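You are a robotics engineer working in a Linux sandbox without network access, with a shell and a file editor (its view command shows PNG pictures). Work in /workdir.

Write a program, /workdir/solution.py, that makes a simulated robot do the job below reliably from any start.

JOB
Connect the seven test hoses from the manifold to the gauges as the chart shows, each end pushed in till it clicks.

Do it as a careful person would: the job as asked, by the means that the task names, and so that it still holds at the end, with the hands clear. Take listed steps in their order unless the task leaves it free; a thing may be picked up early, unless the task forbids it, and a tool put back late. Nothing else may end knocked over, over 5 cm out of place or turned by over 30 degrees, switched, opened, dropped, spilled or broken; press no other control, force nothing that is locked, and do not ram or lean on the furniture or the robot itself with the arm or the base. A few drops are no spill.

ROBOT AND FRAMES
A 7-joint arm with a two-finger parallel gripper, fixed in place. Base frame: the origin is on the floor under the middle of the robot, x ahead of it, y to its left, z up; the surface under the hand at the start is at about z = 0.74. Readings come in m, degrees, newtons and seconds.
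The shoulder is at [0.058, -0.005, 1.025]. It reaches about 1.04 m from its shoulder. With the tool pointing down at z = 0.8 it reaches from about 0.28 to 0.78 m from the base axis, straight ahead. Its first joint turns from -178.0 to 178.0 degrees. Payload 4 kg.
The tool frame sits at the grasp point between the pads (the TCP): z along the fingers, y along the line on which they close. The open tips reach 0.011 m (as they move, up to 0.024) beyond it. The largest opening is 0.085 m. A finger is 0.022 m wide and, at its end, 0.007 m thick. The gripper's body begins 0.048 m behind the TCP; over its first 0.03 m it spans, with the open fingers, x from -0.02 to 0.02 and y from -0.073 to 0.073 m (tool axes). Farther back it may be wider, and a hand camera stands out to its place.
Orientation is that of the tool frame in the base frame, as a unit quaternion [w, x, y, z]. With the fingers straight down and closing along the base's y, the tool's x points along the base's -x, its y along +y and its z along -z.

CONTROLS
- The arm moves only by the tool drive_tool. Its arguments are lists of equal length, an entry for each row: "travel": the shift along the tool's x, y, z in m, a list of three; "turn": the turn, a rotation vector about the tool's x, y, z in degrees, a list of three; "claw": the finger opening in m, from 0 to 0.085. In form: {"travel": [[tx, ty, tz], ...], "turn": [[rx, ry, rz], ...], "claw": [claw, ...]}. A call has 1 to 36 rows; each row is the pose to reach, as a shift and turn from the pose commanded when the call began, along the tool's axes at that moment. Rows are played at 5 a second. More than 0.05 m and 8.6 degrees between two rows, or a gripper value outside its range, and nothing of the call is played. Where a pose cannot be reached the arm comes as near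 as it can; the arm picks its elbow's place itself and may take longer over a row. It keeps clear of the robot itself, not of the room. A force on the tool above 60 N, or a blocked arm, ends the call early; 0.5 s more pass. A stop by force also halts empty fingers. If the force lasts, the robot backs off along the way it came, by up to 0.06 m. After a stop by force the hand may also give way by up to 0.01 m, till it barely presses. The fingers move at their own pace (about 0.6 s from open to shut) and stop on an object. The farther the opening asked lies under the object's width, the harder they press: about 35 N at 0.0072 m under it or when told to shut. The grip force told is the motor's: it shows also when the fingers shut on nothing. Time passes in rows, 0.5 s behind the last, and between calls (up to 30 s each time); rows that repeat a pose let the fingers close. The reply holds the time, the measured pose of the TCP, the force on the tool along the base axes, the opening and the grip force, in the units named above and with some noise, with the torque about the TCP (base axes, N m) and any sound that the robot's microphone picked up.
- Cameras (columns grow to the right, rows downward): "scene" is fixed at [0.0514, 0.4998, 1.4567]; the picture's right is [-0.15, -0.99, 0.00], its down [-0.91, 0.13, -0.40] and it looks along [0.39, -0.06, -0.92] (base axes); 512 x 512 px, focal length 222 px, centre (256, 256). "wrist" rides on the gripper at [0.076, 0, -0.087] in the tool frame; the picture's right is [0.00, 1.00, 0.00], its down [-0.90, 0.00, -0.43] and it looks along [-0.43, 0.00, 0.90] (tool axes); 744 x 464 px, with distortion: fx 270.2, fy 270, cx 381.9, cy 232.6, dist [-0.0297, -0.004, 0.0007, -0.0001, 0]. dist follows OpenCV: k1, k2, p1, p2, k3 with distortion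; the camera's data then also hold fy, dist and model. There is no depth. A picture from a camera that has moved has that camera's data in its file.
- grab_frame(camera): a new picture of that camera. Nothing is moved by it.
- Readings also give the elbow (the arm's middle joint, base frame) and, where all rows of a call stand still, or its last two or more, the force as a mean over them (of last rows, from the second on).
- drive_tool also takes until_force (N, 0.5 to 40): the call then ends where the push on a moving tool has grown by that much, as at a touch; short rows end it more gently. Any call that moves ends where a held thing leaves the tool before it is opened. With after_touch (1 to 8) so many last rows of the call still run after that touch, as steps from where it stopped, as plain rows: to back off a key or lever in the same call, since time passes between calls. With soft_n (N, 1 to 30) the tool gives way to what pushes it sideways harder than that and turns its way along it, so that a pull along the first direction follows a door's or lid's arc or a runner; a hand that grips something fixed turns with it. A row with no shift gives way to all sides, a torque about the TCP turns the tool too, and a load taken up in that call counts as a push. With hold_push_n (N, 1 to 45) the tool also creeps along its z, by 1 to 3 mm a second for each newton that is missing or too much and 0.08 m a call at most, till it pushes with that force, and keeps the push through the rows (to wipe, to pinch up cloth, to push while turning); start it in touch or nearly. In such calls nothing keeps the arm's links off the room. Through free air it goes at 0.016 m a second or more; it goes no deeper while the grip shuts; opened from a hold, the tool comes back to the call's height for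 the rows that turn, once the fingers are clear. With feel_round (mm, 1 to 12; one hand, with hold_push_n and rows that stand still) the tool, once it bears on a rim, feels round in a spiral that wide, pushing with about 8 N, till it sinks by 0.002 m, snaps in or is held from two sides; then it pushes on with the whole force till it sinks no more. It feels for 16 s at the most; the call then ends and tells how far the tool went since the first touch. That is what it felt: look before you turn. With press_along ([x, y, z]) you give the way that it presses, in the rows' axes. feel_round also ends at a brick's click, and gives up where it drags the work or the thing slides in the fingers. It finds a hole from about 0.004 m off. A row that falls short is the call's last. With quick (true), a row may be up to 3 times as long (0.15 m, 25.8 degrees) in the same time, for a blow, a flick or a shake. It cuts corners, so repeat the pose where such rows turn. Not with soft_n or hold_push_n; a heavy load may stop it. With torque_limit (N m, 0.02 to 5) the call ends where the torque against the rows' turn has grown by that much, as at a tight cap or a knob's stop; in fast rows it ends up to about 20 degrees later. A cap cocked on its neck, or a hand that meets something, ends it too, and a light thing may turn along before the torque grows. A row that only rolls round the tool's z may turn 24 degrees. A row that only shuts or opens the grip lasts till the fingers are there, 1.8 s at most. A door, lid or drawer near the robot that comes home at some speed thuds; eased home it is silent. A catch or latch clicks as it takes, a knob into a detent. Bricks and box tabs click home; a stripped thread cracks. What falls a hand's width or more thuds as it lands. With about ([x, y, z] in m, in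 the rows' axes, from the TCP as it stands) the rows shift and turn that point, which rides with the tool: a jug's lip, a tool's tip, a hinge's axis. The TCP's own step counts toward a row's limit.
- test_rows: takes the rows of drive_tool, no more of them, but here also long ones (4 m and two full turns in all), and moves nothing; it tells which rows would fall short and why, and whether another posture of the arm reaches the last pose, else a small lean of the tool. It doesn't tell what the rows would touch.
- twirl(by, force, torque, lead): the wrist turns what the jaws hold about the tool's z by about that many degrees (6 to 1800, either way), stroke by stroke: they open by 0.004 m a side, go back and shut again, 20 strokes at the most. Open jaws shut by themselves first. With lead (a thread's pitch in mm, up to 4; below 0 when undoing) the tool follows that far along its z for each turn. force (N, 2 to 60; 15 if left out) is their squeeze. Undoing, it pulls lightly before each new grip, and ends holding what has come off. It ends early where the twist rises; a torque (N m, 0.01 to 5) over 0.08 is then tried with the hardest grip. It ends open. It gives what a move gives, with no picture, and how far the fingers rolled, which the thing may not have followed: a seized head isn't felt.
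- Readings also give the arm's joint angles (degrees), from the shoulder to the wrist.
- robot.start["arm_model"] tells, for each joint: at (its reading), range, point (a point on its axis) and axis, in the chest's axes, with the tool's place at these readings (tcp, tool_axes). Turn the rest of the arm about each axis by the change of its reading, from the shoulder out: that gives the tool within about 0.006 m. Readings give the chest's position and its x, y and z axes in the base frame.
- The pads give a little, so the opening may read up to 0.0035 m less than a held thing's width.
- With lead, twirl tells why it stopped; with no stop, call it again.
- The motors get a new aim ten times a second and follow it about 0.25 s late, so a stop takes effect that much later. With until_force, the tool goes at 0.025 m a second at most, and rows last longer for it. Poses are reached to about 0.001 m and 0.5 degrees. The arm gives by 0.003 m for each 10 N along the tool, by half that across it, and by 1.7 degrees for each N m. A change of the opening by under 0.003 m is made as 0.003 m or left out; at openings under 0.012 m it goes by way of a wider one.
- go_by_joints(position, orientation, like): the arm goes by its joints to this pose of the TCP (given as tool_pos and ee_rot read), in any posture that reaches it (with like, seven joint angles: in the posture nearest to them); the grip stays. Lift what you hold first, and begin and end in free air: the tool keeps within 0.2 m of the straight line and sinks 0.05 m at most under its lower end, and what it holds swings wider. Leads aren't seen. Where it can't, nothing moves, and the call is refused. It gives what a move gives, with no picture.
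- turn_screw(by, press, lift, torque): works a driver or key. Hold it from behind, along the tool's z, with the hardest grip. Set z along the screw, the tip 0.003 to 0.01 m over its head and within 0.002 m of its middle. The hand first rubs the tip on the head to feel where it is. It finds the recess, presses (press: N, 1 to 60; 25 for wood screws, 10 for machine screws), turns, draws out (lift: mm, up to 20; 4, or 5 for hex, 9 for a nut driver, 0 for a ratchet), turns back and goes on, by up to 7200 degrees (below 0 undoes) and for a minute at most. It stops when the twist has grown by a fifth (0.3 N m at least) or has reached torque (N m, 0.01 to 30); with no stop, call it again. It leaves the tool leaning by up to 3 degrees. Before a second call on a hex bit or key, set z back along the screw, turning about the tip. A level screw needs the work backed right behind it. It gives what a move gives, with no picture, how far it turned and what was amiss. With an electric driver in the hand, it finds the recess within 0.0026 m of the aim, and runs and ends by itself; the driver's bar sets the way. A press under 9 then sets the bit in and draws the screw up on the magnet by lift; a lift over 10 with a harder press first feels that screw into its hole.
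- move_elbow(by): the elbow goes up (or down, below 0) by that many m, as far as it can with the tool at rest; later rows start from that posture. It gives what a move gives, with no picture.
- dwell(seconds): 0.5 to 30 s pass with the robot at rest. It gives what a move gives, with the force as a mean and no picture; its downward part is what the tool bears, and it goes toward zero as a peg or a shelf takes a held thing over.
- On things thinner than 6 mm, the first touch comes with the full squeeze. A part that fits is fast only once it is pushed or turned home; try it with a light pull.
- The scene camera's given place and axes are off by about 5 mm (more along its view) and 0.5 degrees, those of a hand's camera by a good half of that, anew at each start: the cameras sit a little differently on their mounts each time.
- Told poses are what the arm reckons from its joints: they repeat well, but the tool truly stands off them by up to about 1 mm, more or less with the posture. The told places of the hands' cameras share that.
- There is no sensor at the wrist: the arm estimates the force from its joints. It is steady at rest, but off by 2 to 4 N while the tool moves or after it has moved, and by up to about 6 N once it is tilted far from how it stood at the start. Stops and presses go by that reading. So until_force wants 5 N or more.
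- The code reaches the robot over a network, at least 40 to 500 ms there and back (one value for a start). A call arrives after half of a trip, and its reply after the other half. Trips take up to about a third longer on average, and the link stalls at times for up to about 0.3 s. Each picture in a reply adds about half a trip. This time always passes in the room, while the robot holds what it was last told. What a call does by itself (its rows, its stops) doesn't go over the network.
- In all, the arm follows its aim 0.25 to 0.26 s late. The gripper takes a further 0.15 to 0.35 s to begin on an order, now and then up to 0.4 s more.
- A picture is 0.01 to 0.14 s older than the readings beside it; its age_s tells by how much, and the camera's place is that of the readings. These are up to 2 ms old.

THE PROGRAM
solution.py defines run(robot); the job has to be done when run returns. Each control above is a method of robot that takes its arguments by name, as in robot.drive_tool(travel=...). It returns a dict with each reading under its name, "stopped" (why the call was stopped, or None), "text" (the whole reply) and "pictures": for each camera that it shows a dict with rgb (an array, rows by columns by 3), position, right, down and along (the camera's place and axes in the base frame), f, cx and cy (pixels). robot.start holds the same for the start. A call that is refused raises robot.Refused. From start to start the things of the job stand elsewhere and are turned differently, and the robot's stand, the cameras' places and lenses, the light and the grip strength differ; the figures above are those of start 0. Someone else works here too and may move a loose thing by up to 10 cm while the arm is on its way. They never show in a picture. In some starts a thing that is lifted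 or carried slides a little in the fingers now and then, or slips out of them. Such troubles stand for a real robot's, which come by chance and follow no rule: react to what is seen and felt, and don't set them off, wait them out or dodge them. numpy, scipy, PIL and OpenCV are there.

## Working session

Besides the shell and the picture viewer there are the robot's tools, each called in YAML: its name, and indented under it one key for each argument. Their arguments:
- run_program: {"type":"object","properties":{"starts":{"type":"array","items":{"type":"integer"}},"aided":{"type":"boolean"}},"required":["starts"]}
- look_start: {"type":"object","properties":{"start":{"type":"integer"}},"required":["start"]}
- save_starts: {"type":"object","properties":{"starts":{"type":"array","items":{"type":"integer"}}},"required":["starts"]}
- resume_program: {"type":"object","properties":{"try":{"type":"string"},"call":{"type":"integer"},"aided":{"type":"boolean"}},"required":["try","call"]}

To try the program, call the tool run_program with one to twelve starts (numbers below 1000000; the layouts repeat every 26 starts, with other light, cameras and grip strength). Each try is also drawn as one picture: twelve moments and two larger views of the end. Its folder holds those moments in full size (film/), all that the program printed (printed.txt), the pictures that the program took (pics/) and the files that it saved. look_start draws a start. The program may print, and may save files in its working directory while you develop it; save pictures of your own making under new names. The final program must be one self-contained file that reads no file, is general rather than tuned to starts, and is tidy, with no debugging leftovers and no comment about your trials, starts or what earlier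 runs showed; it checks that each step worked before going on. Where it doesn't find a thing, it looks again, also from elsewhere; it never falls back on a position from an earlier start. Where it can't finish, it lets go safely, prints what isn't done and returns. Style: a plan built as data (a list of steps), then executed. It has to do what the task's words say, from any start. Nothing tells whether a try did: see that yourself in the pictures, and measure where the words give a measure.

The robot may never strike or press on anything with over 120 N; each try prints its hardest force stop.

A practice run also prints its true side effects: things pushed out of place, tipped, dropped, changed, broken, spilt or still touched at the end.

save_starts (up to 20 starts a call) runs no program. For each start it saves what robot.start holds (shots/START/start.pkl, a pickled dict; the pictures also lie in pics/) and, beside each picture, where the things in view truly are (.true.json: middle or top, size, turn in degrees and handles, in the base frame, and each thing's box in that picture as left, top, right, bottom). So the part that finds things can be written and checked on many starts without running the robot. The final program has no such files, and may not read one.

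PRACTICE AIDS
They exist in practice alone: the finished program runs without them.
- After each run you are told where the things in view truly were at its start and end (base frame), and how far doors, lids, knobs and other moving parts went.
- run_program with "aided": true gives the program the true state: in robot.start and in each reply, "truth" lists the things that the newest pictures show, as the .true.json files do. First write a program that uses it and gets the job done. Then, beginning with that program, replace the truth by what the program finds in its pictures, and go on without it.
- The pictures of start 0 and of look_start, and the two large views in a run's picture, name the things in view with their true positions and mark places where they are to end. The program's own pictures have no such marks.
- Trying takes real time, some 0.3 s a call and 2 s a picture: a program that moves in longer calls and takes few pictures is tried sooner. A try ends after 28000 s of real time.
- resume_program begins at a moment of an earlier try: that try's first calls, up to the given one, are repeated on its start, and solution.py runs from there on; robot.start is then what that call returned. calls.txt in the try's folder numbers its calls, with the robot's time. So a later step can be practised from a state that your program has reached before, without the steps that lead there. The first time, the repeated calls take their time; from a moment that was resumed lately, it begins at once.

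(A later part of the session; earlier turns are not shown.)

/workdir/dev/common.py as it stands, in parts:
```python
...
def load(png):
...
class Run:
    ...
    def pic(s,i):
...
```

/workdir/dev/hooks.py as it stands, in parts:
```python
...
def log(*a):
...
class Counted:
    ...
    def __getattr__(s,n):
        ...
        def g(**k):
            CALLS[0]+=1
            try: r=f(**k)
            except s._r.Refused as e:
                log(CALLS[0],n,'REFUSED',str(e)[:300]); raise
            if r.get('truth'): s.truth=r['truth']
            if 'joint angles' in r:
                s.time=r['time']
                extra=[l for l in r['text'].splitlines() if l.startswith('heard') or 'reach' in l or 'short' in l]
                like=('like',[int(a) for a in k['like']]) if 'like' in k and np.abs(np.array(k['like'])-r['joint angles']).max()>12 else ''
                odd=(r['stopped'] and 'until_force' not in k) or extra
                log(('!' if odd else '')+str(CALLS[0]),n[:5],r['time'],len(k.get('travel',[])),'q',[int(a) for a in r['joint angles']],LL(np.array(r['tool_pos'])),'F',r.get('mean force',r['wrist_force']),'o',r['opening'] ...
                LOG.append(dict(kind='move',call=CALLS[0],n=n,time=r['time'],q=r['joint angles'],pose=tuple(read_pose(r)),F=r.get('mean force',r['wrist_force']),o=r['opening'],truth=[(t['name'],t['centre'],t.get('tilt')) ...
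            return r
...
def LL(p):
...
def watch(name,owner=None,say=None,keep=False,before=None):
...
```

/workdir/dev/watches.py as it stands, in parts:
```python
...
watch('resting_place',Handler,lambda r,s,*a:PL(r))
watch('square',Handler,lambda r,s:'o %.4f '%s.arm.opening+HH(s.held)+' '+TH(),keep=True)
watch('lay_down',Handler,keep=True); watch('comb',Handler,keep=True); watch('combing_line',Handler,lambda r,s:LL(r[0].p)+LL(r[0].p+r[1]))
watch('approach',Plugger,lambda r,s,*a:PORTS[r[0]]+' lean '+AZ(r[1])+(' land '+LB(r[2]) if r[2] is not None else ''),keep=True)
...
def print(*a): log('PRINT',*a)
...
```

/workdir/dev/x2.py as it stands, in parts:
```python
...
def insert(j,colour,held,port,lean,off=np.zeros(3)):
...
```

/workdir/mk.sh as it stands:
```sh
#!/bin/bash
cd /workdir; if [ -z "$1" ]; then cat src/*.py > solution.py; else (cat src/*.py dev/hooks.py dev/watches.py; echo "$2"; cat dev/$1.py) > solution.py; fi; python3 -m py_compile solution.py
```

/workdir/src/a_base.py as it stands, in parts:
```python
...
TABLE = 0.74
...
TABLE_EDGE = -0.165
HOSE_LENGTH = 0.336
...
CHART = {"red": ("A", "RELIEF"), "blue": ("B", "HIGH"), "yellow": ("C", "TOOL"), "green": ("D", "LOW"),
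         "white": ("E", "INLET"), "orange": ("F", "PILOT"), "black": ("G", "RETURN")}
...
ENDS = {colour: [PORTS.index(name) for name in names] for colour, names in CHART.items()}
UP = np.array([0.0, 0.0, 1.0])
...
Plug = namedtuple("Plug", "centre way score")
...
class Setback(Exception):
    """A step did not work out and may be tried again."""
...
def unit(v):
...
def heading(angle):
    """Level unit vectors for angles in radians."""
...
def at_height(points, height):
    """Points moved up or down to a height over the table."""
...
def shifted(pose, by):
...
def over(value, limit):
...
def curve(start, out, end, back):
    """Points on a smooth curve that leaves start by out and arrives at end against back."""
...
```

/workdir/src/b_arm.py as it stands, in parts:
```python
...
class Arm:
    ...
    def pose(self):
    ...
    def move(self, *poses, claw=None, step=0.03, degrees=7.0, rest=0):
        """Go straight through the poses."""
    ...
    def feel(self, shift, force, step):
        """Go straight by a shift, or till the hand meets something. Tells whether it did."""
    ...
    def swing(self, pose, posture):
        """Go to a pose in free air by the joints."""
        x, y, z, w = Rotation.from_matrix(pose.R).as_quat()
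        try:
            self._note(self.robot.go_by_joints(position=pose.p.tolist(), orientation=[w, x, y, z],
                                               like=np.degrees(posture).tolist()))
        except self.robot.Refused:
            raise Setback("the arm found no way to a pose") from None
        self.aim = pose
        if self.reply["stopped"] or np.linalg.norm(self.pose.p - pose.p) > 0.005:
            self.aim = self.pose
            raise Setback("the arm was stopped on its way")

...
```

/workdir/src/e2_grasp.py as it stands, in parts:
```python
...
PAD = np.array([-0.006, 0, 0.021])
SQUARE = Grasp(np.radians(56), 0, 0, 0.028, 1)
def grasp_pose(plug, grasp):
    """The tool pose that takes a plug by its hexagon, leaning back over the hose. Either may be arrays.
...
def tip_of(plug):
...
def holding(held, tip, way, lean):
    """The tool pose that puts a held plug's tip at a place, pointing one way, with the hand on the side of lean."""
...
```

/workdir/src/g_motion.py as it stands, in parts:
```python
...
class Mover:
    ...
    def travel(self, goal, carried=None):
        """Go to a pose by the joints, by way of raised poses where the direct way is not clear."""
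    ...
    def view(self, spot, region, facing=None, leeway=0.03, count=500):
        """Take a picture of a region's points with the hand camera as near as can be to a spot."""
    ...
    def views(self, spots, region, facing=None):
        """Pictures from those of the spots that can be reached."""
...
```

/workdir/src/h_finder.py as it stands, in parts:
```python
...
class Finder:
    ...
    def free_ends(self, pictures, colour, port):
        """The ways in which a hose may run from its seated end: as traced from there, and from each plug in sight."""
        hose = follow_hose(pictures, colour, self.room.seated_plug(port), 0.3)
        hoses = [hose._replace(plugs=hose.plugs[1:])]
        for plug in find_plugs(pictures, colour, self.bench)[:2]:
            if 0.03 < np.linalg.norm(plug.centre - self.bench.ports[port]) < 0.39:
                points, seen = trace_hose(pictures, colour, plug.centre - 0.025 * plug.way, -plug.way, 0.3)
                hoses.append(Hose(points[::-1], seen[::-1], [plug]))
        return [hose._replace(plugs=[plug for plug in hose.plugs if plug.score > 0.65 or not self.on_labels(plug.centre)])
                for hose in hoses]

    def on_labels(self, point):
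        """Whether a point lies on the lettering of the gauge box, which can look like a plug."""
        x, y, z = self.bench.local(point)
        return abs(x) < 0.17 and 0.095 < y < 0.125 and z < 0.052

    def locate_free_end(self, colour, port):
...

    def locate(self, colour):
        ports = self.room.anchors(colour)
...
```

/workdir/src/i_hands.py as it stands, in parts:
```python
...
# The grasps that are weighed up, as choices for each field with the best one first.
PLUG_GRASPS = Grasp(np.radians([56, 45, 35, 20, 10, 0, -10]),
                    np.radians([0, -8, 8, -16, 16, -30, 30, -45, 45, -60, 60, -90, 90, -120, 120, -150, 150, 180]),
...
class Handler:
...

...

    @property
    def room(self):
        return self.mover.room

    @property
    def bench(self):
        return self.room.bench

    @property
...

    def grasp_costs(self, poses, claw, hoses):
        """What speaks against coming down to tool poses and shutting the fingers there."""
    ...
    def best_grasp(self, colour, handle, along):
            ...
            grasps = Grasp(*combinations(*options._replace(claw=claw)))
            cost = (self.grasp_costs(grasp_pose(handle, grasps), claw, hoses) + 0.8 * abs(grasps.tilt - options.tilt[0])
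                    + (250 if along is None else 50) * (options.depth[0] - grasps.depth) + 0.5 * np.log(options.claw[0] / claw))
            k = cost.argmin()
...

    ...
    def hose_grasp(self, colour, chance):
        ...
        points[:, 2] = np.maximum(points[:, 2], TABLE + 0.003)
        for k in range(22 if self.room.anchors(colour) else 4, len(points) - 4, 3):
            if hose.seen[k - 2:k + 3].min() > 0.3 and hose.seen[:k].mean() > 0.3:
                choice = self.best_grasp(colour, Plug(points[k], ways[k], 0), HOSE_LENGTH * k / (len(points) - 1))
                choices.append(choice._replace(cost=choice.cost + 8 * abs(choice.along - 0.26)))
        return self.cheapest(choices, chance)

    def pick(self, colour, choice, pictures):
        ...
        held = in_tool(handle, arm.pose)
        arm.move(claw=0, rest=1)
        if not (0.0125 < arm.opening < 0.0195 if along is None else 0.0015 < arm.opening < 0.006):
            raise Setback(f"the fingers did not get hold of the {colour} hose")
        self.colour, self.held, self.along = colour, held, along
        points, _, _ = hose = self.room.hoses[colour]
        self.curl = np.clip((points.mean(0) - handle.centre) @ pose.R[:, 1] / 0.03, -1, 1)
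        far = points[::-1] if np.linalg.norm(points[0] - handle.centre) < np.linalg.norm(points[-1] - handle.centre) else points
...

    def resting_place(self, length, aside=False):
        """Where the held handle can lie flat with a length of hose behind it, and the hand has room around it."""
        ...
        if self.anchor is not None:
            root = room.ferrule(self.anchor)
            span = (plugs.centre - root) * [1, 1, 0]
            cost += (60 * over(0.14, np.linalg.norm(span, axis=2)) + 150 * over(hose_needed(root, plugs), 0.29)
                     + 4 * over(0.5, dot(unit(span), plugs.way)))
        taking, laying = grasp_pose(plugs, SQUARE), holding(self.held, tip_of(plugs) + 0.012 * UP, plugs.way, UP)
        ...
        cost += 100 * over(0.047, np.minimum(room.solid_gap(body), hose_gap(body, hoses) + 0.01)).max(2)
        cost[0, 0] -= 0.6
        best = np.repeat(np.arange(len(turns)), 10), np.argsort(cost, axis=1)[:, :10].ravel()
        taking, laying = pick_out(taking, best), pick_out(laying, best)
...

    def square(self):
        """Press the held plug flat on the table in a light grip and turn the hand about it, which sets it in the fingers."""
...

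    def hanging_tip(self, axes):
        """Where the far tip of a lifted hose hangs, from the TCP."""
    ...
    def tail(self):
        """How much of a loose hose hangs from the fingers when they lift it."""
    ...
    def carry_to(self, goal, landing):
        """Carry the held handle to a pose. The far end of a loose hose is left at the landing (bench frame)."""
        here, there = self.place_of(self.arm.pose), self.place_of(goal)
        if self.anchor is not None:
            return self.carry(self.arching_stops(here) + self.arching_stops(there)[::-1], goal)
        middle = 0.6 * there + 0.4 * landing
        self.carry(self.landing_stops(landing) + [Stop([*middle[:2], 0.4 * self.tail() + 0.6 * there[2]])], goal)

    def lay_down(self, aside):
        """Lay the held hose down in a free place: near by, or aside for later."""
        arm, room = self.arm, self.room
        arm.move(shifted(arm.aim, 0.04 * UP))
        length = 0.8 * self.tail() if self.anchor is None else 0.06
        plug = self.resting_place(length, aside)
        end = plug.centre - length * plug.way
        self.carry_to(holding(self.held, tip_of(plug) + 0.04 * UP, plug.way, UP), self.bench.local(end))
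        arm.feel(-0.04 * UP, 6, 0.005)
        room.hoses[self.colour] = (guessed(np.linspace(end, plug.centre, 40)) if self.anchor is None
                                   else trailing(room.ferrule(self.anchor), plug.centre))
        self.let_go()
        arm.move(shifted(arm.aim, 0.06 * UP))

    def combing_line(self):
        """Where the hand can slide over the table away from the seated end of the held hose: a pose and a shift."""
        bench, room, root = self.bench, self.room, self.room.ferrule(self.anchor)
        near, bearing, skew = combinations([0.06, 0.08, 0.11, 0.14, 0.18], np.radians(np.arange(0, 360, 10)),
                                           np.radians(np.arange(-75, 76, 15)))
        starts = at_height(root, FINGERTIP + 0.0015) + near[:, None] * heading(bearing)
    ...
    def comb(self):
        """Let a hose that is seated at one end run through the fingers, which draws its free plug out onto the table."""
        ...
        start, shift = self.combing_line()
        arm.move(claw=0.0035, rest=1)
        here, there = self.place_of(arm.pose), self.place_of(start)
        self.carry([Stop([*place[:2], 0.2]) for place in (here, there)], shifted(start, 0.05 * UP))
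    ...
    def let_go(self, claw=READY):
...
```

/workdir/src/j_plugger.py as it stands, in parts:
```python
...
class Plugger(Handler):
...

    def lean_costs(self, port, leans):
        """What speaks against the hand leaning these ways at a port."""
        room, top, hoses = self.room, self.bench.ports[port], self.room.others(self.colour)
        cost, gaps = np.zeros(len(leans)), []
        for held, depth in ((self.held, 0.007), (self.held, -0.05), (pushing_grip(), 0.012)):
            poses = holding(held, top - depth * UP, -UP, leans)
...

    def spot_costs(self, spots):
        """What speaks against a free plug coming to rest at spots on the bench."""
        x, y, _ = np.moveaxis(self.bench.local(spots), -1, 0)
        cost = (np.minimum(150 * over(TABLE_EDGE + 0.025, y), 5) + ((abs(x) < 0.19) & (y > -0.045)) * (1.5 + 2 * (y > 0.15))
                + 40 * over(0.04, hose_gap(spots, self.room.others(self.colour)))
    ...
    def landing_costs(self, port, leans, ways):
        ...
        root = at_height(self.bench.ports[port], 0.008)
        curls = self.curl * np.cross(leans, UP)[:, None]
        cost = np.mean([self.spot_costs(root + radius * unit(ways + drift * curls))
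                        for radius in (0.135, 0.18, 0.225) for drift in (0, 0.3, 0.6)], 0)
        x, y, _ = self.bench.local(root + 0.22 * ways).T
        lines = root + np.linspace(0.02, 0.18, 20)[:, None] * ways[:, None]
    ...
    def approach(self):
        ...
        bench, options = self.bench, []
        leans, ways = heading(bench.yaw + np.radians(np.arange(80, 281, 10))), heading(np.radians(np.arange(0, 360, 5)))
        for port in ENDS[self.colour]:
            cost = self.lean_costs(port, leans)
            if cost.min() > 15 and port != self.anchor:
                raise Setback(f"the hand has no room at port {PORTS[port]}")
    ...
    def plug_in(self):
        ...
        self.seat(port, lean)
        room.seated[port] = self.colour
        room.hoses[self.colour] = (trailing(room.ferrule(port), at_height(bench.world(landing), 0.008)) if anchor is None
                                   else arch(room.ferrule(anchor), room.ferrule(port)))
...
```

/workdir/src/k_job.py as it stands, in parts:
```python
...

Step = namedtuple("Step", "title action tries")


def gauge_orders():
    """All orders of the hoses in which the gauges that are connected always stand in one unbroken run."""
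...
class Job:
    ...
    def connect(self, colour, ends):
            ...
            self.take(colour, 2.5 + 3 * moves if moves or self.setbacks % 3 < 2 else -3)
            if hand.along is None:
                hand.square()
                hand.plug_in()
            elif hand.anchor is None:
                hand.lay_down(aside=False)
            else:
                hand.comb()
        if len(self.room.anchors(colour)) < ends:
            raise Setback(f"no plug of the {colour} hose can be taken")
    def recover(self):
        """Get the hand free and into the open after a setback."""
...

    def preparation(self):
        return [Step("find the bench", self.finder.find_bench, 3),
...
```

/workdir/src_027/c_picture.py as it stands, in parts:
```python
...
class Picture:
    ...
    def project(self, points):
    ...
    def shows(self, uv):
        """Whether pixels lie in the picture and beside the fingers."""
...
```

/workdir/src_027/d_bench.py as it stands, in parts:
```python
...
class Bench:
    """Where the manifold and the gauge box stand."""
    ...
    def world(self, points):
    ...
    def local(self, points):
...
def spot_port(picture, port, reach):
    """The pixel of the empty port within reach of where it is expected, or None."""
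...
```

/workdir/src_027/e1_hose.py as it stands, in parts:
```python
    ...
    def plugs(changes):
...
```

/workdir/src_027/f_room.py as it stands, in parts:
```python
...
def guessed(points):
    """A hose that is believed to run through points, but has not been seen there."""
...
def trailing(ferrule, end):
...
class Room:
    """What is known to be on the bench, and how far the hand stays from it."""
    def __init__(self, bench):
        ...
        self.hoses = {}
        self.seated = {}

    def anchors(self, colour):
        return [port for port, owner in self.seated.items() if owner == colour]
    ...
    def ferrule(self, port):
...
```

```bash
cd /workdir && cp -r src src_031 && cat src/d_bench.py | sed -n '/^def spot_port/,/^def calibrate/p' && python3 - <<'EOF'
import re
def sub(f,a,b,n=1):
    s=open(f).read(); assert s.count(a)>=1,(f,a); open(f,'w').write(s.replace(a,b) if n==0 else s.replace(a,b,n))
def cut(f,a,b,new=''):
    s=open(f).read(); i=s.index(a); j=s.index(b,i); open(f,'w').write(s[:i]+new+s[j:])
H='src/i_hands.py'
sub(H,"np.radians([56, 45, 35, 20, 10, 0, -10]),","np.radians([56, 66, 45, 35, 20, 10, 0, -10]),")
sub(H,'''            cost = (self.grasp_costs(grasp_pose(handle, grasps), claw, hoses) + 0.8 * abs(grasps.tilt - options.tilt[0])
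''','''            steep = np.interp(np.degrees(grasps.tilt), [20, 35, 45], [1.2, 0.6, 0]) * (along is None)
            cost = (self.grasp_costs(grasp_pose(handle, grasps), claw, hoses) + 0.8 * abs(grasps.tilt - options.tilt[0]) + steep
''')
sub(H,'''        for k in range(22 if self.room.anchors(colour) else 4, len(points) - 4, 3):
            if hose.seen[k - 2:k + 3].min() > 0.3 and hose.seen[:k].mean() > 0.3:
                choice = self.best_grasp(colour, Plug(points[k], ways[k], 0), HOSE_LENGTH * k / (len(points) - 1))
                choices.append(choice._replace(cost=choice.cost + 8 * abs(choice.along - 0.26)))
''','''        first, wanted = (23, 0.19) if self.room.anchors(colour) else (6, 0.26)
        for k in range(first, len(points) - 6, 3):
            if hose.seen[k - 2:k + 3].min() > 0.3 and hose.seen[:k].mean() > 0.3:
                choice = self.best_grasp(colour, Plug(points[k], ways[k], 0), HOSE_LENGTH * k / (len(points) - 1))
                doubt = 2 * over(0.7, hose.seen[k - 4:k + 5].mean())
                choices.append(choice._replace(cost=choice.cost + 8 * abs(choice.along - wanted) + doubt))
''')
sub(H,'''        arm.move(claw=0, rest=1)
        if not (0.0125 < arm.opening < 0.0195 if along is None else 0.0015 < arm.opening < 0.006):
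            raise''','''        arm.move(claw=0.003 if along is not None and self.room.anchors(colour) else 0, rest=1)
        if not (0.0125 < arm.opening < 0.0195 if along is None else arm.claw + 0.0003 < arm.opening < 0.006):
            self.room.misses.append(handle.centre)
            raise''')
sub(H,"@ pose.R[:, 1] / 0.03, -1, 1)","@ pose.R[:, 1] / 0.018, -1, 1)")
cut(H,"    def square(self):","    def hanging_tip")
sub(H,"        cost[0, 0] -= 0.6\n","")
sub(H,'''            root = room.ferrule(self.anchor)
            span = (plugs.centre - root) * [1, 1, 0]
            cost += (60 * over(0.14,''','''            root = room.ferrule(self.anchor)
            hoses.append(guessed(np.linspace(root, root + 0.05 * UP, 10)))
            span = (plugs.centre - root) * [1, 1, 0]
            cost += (60 * over(0.15,''')
cut(H,"    def lay_down(self, aside):","    def combing_line",'''    def lay_down(self, aside):
        """Lay the held handle down where it can be taken well: near by, or with the whole hose aside for later."""
        arm, room = self.arm, self.room
        arm.move(shifted(arm.aim, 0.035 * UP))
        whole = self.anchor is None and (aside or self.along is not None)
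        length = 0.8 * self.tail() if whole else 0.06
        plug = self.resting_place(length, aside)
        above = holding(self.held, tip_of(plug) + 0.03 * UP, plug.way, UP)
        if whole or np.linalg.norm(above.p - arm.aim.p) > 0.22:
            self.carry_to(above, self.bench.local(plug.centre - max(length, 0.15) * plug.way))
        else:
            self.mover.travel(above, self.colour)
        arm.feel(-0.03 * UP, 6, 0.005)
        room.hoses[self.colour] = (guessed(curve(self.far_part.points[0], 0, plug.centre, -0.1 * plug.way))
                                   if self.anchor is None else trailing(room.ferrule(self.anchor), plug.centre))
        self.let_go(0.024)
        arm.move(shifted(arm.aim, 0.06 * UP))

''')
sub(H,'''        middle = 0.6 * there + 0.4 * landing
''','''        middle = 0.6 * there + 0.4 * landing
        self.far_part = guessed(at_height(self.bench.world(landing), 0.008)[None])
''')
sub(H,"        arm.move(claw=0.0035, rest=1)\n        here, there","        here, there")
P='src/j_plugger.py'
sub(P,'''    def lean_costs(self, port, leans):
        """What speaks against the hand leaning these ways at a port."""''','''    @property
    def leans(self):
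        return heading(self.bench.yaw + np.radians(np.arange(80, 281, 10)))

    def lean_costs(self, port, leans, holds):
        """What speaks against the hand leaning these ways at a port, for a plug that it holds as given."""''')
sub(P,"((self.held, 0.007), (self.held, -0.05),","((holds, 0.007), (holds, -0.05),")
sub(P,'''    def spot_costs(''','''    def holds_well(self, slack):
        """Whether the hand holds a plug so that it has about as much room at the ports as with the best hold."""
        if self.along is not None or self.held.way[2] < np.cos(np.radians(57)):
            return False
        best = Plug(PAD, np.array([np.cos(SQUARE.tilt), 0, np.sin(SQUARE.tilt)]), 1)
        now, at_best = (min(self.lean_costs(port, self.leans, holds).min() for port in ENDS[self.colour] if port != self.anchor)
                        for holds in (self.held, best))
        return now < at_best + slack

    def spot_costs(''')
sub(P,"np.minimum(150 * over(TABLE_EDGE + 0.025, y), 5)","np.minimum(250 * over(TABLE_EDGE + 0.025, y), 10)")
sub(P,'''        curls = self.curl * np.cross(leans, UP)[:, None]
        cost = np.mean([self.spot_costs(root + radius * unit(ways + drift * curls))
                        for radius in (0.135, 0.18, 0.225) for drift in (0, 0.3, 0.6)], 0)
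''','''        drifts = 0.3 * self.curl + (0.6 - 0.2 * abs(self.curl)) * np.linspace(-1, 1, 4)
        cost = np.mean([self.spot_costs(root + radius * unit(ways + drift * np.cross(leans, UP)[:, None]))
                        for radius in (0.135, 0.18, 0.23) for drift in drifts], 0)
''')
sub(P,'''        leans, ways = heading(bench.yaw + np.radians(np.arange(80, 281, 10))), heading(np.radians(np.arange(0, 360, 5)))
''','''        leans, ways = self.leans, heading(np.radians(np.arange(0, 360, 5)))
''')
sub(P,"cost = self.lean_costs(port, leans)\n","cost = self.lean_costs(port, leans, self.held)\n")
B='src/b_arm.py'
sub(B,'''        except self.robot.Refused:
            raise Setback("the arm found no way to a pose") from None
''','''        except self.robot.Refused:
            if min(pose.p[2], self.aim.p[2]) < TABLE + 0.14:
                raise Setback("the arm found no way to a pose") from None
            self.move(pose)
''')
sub('src/f_room.py',"        self.seated = {}\n","        self.seated = {}\n        self.misses = []\n")
F='src/h_finder.py'
sub(F,'''        return [hose._replace(plugs=[plug for plug in hose.plugs if plug.score > 0.65 or not self.on_labels(plug.centre)])
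                for hose in hoses]

    def on_labels(self, point):
        """Whether a point lies on the lettering of the gauge box, which can look like a plug."""
        x, y, z = self.bench.local(point)
        return abs(x) < 0.17 and 0.095 < y < 0.125 and z < 0.052
''','''        return [hose._replace(plugs=[plug for plug in hose.plugs if plug.score > 0.65 or not self.deceptive(plug.centre)])
                for hose in hoses]

    def deceptive(self, point):
        """Whether a point lies on the lettering of the gauge box, or where the fingers have found no plug before."""
        x, y, z = self.bench.local(point)
        return (abs(x) < 0.17 and 0.095 < y < 0.125 and z < 0.052
                or any(np.linalg.norm(point - miss) < 0.02 for miss in self.room.misses))
''')
EOF
```

```text
def spot_port(picture, port, reach):
    """The pixel of the empty port within reach of where it is expected, or None."""
    step, rim = 0.0004, 20
    grid = lattice(port, *np.eye(3)[:2], reach + rim * step, reach + rim * step, step)
    if not picture.shows(picture.project(grid[::4, ::4])).all():
        return None
    holes, grid = hole_map(picture, grid, step)[rim:-rim, rim:-rim], grid[rim:-rim, rim:-rim]
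    if holes[1:-1, 1:-1].max() < max(holes.max(), 0.4):
        return None
    weight = np.maximum(holes - 0.85 * holes.max(), 0)[..., None]
    return picture.project((weight * grid).sum((0, 1)) / weight.sum())


def calibrate(pictures, rough):
```

```bash
cd /workdir && python3 - <<'EOF'
def sub(f,a,b,n=1):
    s=open(f).read(); assert s.count(a)>=1,(f,a); open(f,'w').write(s.replace(a,b,n))
sub('src/i_hands.py','''        if not (0.0125 < arm.opening < 0.0195 if along is None else arm.claw + 0.0003 < arm.opening < 0.006):
''','''        least, most = (0.0125, 0.0195) if along is None else (0.0015, 0.006)
        if not least < arm.opening < most or arm.reply["grip_force"] < 1.5:
''')
EOF
./mk.sh; sed -n '/^def hole_map/,/^def /p' src/d_bench.py; sed -n '/^class Run/,$p' dev/common.py; cat > dev/t_audit.py <<'EOF'
import sys,glob; sys.path.insert(0,'/workdir/dev')
from common import *
res={0:[],1:[]}
for name in sys.argv[1:]:
  for d in sorted(glob.glob(f'/workdir/runs/{name}*')):
    R=Run(d.split('/')[-1]); L=pickle.load(open(d+'/log.pkl','rb')); st=None
    for e in L:
        if e['kind']=='state' and e['state']['bench']: st=e['state']
        if e['kind']=='pic' and st and len(st['seated'])>=2 and e['camera']=='wrist' and e['opening']>0.025:
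            b=Bench(*st['bench'][1:]); p=R.pic(e['index']); room=Room(b)
            for k,port in enumerate(b.ports):
                v=p.position-port
                if np.linalg.norm(v)<0.42 and unit(v)[2]>0.6 and p.shows(p.project(port+np.array([[0,0,0],[0,0,0.05]]))).all():
                    hole=spot_port(p,port,0.003) is not None
                    res[k in st['seated']].append((hole,d[-8:],e['index'],k))
for k,v in res.items(): print('seated' if k else 'empty',len(v),np.mean([x[0] for x in v]))
print([x[1:] for x in res[1] if x[0]])
EOF
export OMP_NUM_THREADS=1; time python3 dev/t_audit.py 030
```

```text
def hole_map(picture, points, step):
    """How much each point of a grid looks like a dark port in its bright nut."""
    light = np.log(sample(picture.rgb[..., :2].sum(2), picture.project(points)) + 30)
    n = int(0.008 / step)
    radius = np.hypot(*np.mgrid[-n:n + 1, -n:n + 1]) * step
    hole, rim, nut = (np.clip((r - radius) / step + 0.5, 0, 1) for r in (0.0042, 0.0048, 0.007))
    kernel = (nut - rim) / (nut - rim).sum() - hole / hole.sum()
    return cv2.filter2D(light, -1, kernel.astype(np.float32))


def match_ports(picture, rough):
class Run:
    def __init__(s,name):
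        s.dir=sorted(glob.glob(f'/workdir/runs/{name}*'))[-1] if not os.path.isdir(f'/workdir/runs/{name}') else f'/workdir/runs/{name}'
        s.log=pickle.load(open(s.dir+'/log.pkl','rb')); s.meta={e['index']:e for e in s.log if e['kind']=='pic'}
        s.files=sorted(glob.glob(s.dir+'/pics/*.png'),key=lambda f:int(os.path.basename(f).split('_')[0])); s.cache={}
        s.files=[f for f in s.files if not os.path.basename(f).startswith('000')]
        s.file=dict(zip(sorted(s.meta),s.files[-len(s.meta):] if len(s.files)>=len(s.meta) else s.files))
    def pic(s,i):
        if isinstance(i,(tuple,list)): i=i[1]
        if i not in s.cache:
            e=s.meta[i]; p=load(s.file[i]); p.index=i
            if e['camera']=='wrist':
                p.tool=Pose(*e['tool']); p.rgb*=e['balance']; p.remount(e['mount']); p.hide_fingers(e['opening'])
            if len(s.cache)>25: s.cache.clear()
            s.cache[i]=p
        return s.cache[i]
    def of(s,kind): return [e for e in s.log if e['kind']==kind]
def un_hose(h): return Hose(h[0],h[1],[Plug(*p) for p in h[2]])
def un_bench(b): return Bench(*b[1:])
def draw_hose(img,p,h,c,z=1):
    cv2.polylines(img,[((p.project(h.points)+0.5)*z*16-8).astype(np.int32)],False,COL[c],1,cv2.LINE_AA,4)
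    for pl in h.plugs: draw_plug(img,p,pl,COL[c],z)
def u8(p): return np.ascontiguousarray(np.clip(p.rgb,0,255).astype(np.uint8))
empty 155 0.9225806451612903
seated 71 0.07042253521126761
[('_start16', 175, 6), ('_start16', 187, 6), ('0_start7', 199, 4), ('0_start7', 201, 4), ('0_start7', 203, 4)]
real	0m3.225s
user	0m2.945s
sys	0m0.181s
```

```bash
cd /workdir && python3 - <<'EOF'
def sub(f,a,b,n=1):
    s=open(f).read(); assert s.count(a)>=1,(f,a); open(f,'w').write(s.replace(a,b,n))
def cut(f,a,b,new=''):
    s=open(f).read(); i=s.index(a); j=s.index(b,i) if b else len(s); open(f,'w').write(s[:i]+new+s[j:])
K='src/k_job.py'
sub(K,'''Step = namedtuple("Step", "title action tries")
''','''Step = namedtuple("Step", "title action tries")
ROUNDS = 3
TIME_LIMIT = 6000
''')
sub(K,'''            if hand.along is None:
                hand.square()
                hand.plug_in()
            elif hand.anchor is None:
                hand.lay_down(aside=False)
            else:
                hand.comb()
''','''            if hand.holds_well(1.3 + moves):
                hand.plug_in()
            elif hand.along is None or hand.anchor is None:
                hand.lay_down(aside=False)
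            else:
                hand.comb()
''')
cut(K,"    def preparation(self):",None,'''    def retire(self):
        """Take the hand up and away from the hoses."""
        if not self.mover.view(self.room.bench.world([0, -0.05, 0.45]), self.room.bench.ports, self.room.bench.ey):
            raise Setback("there is no clear way up")

    def unconnected(self):
        return [colour for colour in CHART if not self.room or len(self.room.anchors(colour)) < 2]

    def preparation(self):
        return [Step("find the bench", self.finder.find_bench, 4),
                Step("find the hoses", partial(self.finder.survey, CHART), 2)]

    def connections(self):
        """The steps for the hoses that are left, in the order that needs the fewest of them laid aside."""
        hindering = {colour: self.room.hindering(colour) for colour in CHART}
        order = min(gauge_orders(), key=lambda order: len(
            {other for k, colour in enumerate(order) for other in hindering[colour] if other in order[k:]}))
        steps = []
        for colour in order:
            if colour in self.unconnected():
                steps += [Step(f"clear the way for the {colour} hose", partial(self.clear_way, colour), 2),
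                          Step(f"plug in one end of the {colour} hose", partial(self.connect, colour, 1), 5),
                          Step(f"plug in both ends of the {colour} hose", partial(self.connect, colour, 2), 6)]
        return steps

    def perform(self, step):
        """Try a step till it has worked. Tells whether it has."""
        for self.setbacks in range(step.tries):
            try:
                if self.arm.pops:
                    self.finder.find_pulled_plugs()
                step.action()
                return True
            except Setback as setback:
                print(f"{step.title}: {setback}")
                self.recover()
        return False


def run(robot):
    job = Job(robot)
    if all(job.perform(step) for step in job.preparation()):
        for _ in range(ROUNDS):
            plan = job.connections()
            for step in plan:
                if job.arm.reply["time"] < TIME_LIMIT:
                    job.perform(step)
            job.perform(Step("draw the hand back", job.retire, 3))
            if not job.unconnected():
                break
    for colour in job.unconnected():
        print(f"Not done: the {colour} hose does not join port {CHART[colour][0]} to gauge {CHART[colour][1]}.")
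''')
sub('src/h_finder.py','''    def locate(self, colour):''','''    def find_pulled_plugs(self):
        """After plugs were heard to come out, find the ports that have lost them."""
        bench, room = self.bench, self.room
        spots = [bench.world([x, y, 0.33]) for x, y in ((-0.13, -0.06), (0, -0.1), (0.13, -0.06), (0.17, 0.12), (-0.17, 0.12))]
        pictures = self.mover.views(spots, bench.ports, bench.ey)
        holes = {port: sum(spot_port(picture, bench.ports[port], 0.003) is not None for picture in pictures)
                 for port in room.seated}
        for port in sorted(holes, key=holes.get, reverse=True)[:self.arm.pops]:
            if holes[port] > 1:
                del room.seated[port]
        self.arm.pops = 0

    def locate(self, colour):''')
sub('src/j_plugger.py',"        room.seated[port] = self.colour\n","        room.seated[port], room.misses = self.colour, []\n")
W='dev/watches.py' if "watch('square'" in open('dev/watches.py').read() else 'dev/hooks.py'
cut(W,"watch('square'","watch('lay_down'","watch('holds_well',Plugger,lambda r,s,*a:str(r),keep=True); watch('find_pulled_plugs',Finder,lambda r,s:str(s.room.seated))\n")
sub('dev/hooks.py',"log(CALLS[0],n,'REFUSED',str(e)[:300]); raise","log('!'+str(CALLS[0]),n,'REFUSED',str(e)[:300],LL(np.array(k.get('position',[0,0,0]))),np.round(k.get('like',[]))); raise")
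EOF
./mk.sh && cat dev/fake.py | head -70
```

```text
# offline planner test with a kinematic stand-in for the robot; usage: fake.py RUN
import os,sys; os.makedirs('/tmp/fake'+sys.argv[1],exist_ok=True); os.chdir('/tmp/fake'+sys.argv[1])
exec(open('/workdir/dev/common.py').read())
for _f in ('hooks','watches'): exec(compile(open(f'/workdir/dev/{_f}.py').read(),_f,'exec'))
import builtins
name=sys.argv[1]; start=int(name.split('start')[1])
st=pickle.load(open(f'/workdir/shots/{start%26}/start.pkl','rb'))
class Fake:
    class Refused(Exception): pass
    def __init__(s):
        s.start=st; s.k=Kinematics(st); s.pose=read_pose(st); s.q=np.radians(st['joint angles']); s.o=0.085; s.t=0; s.heard=''; s.F=0
        pic=Picture(st['pictures']['wrist']); s.eye=Pose(s.pose.R.T@(pic.told.p-s.pose.p),s.pose.R.T@pic.told.R)
    def rep(s,short=False):
        x,y,z,w=Rotation.from_matrix(s.pose.R).as_quat(); h=s.heard; s.heard=''
        return {'time':round(s.t,1),'tool_pos':s.pose.p.tolist(),'ee_rot':[w,x,y,z],'joint angles':np.degrees(s.q).tolist(),'wrist_force':[0,0,0],'opening':s.o,'grip_force':0,'stopped':None,'text':h+('\nout of reach' if short else '')}
    def drive_tool(s,travel,turn,claw,**k):
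        s.t+=0.2*len(travel)+0.9
        s.pose=Pose(s.pose.p+s.pose.R@travel[-1],s.pose.R@Rotation.from_rotvec(turn[-1],degrees=True).as_matrix())
        q,ok=s.k.solve(s.pose.p[None],s.pose.R[None],0); s.q=q[0]
        if claw[-1]>0: s.o=claw[-1]
        elif s.o>0.0177 or s.o>0.016: s.o=0.0093 if abs(s.o-0.022)<1e-6 else 0.003 if s.thin else 0.0176
        return s.rep(not ok[0])
    def go_by_joints(s,position,orientation,like):
        w,x,y,z=orientation; s.pose=Pose(np.array(position),Rotation.from_quat([x,y,z,w]).as_matrix())
        s.t+=abs(np.radians(like)-s.q).max()/np.radians(20)+1; s.q=np.radians(like); return s.rep()
    def dwell(s,seconds): s.t+=seconds; return s.rep()
    def grab_frame(s,camera):
        d=dict(st['pictures']['wrist']); R=s.pose.R@s.eye.R; s.t+=0.5
        d.update(position=s.pose.p+s.pose.R@s.eye.p,right=R[:,0],down=R[:,1],along=R[:,2]); return {'text':'','pictures':{'wrist':d}}
fake=Fake(); job=Job(Counted(fake)); R=Run(name)
job.mover.room=Room(un_bench(R.of('survey')[0]['bench'])) if 'bench' in R.of('survey')[0] else None
if job.room is None:
    s=[e for e in R.of('state') if e['state']['hoses']][0]['state']; job.mover.room=Room(un_bench(s['bench'])); job.room.hoses={c:un_hose(h) for c,h in s['hoses'].items()}
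else:
    job.room.hoses={c:un_hose(v[0][0]) for c,v in pickle.load(open('/workdir/v/survey.pkl','rb'))[name].items()}
def find_hose(pictures,colour,bench,*a):
    h=job.room.hoses[colour]
    if not h.plugs:
        w=unit((h.points[-1]-h.points[0])*[1,1,0]); c=h.points[-1]*[1,1,0]+0.7475*UP; pts=np.linspace(c-0.025*w,c-0.25*w,57)
        h=Hose(pts,np.ones(len(pts)),[Plug(c,w,0.8),Plug(pts[-1]-0.025*w,-w,0.8)])
    return Hose(h.points,np.ones(len(h.points)),h.plugs)
def follow_hose(pictures,colour,plug,ceiling):
    h=job.room.hoses[colour]; w=unit((h.points[-1]-h.points[0])*[1,1,0])
    return Hose(h.points,np.ones(len(h.points)),[plug]+(h.plugs or [Plug(h.points[-1]*[1,1,0]+0.748*UP+0.025*w,w,0.8)]))
find_plugs=lambda *a:[]
fit_plug=lambda pictures,colour,guess,*a:guess
fit_held=lambda pictures,guess,pivot:guess._replace(score=0.7)
spot_port=lambda *a:None
Finder.refresh=lambda *a:None
_pick=Handler.pick
def pick(self,c,ch,P): fake.thin=ch.along is not None; return _pick(self,c,ch,P)
Handler.pick=pick
_push=Plugger.push
def push(self,port,lean,force,*a):
    if force>20: self.arm.move(holding(self.held,self.bench.ports[port]-0.012*UP,-UP,lean)); return True
    return _push(self,port,lean,force,*a)
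Plugger.push=push
def go():
    for step in job.connections(): job.perform(step)
guarded(go)
assert b'__main__' not in open('log.pkl','rb').read()
```

```bash
cd /workdir && wc -l src/*.py && cat mk.sh
```

```text
  125 src/a_base.py
  182 src/b_arm.py
   86 src/c_picture.py
  116 src/d_bench.py
  225 src/e1_hose.py
   52 src/e2_grasp.py
  126 src/f_room.py
   94 src/g_motion.py
  164 src/h_finder.py
  301 src/i_hands.py
  216 src/j_plugger.py
  129 src/k_job.py
 1816 total
#!/bin/bash
cd /workdir; if [ -z "$1" ]; then cat src/*.py > solution.py; else (cat src/*.py dev/hooks.py dev/watches.py; echo "$2"; cat dev/$1.py) > solution.py; fi; python3 -m py_compile solution.py
```

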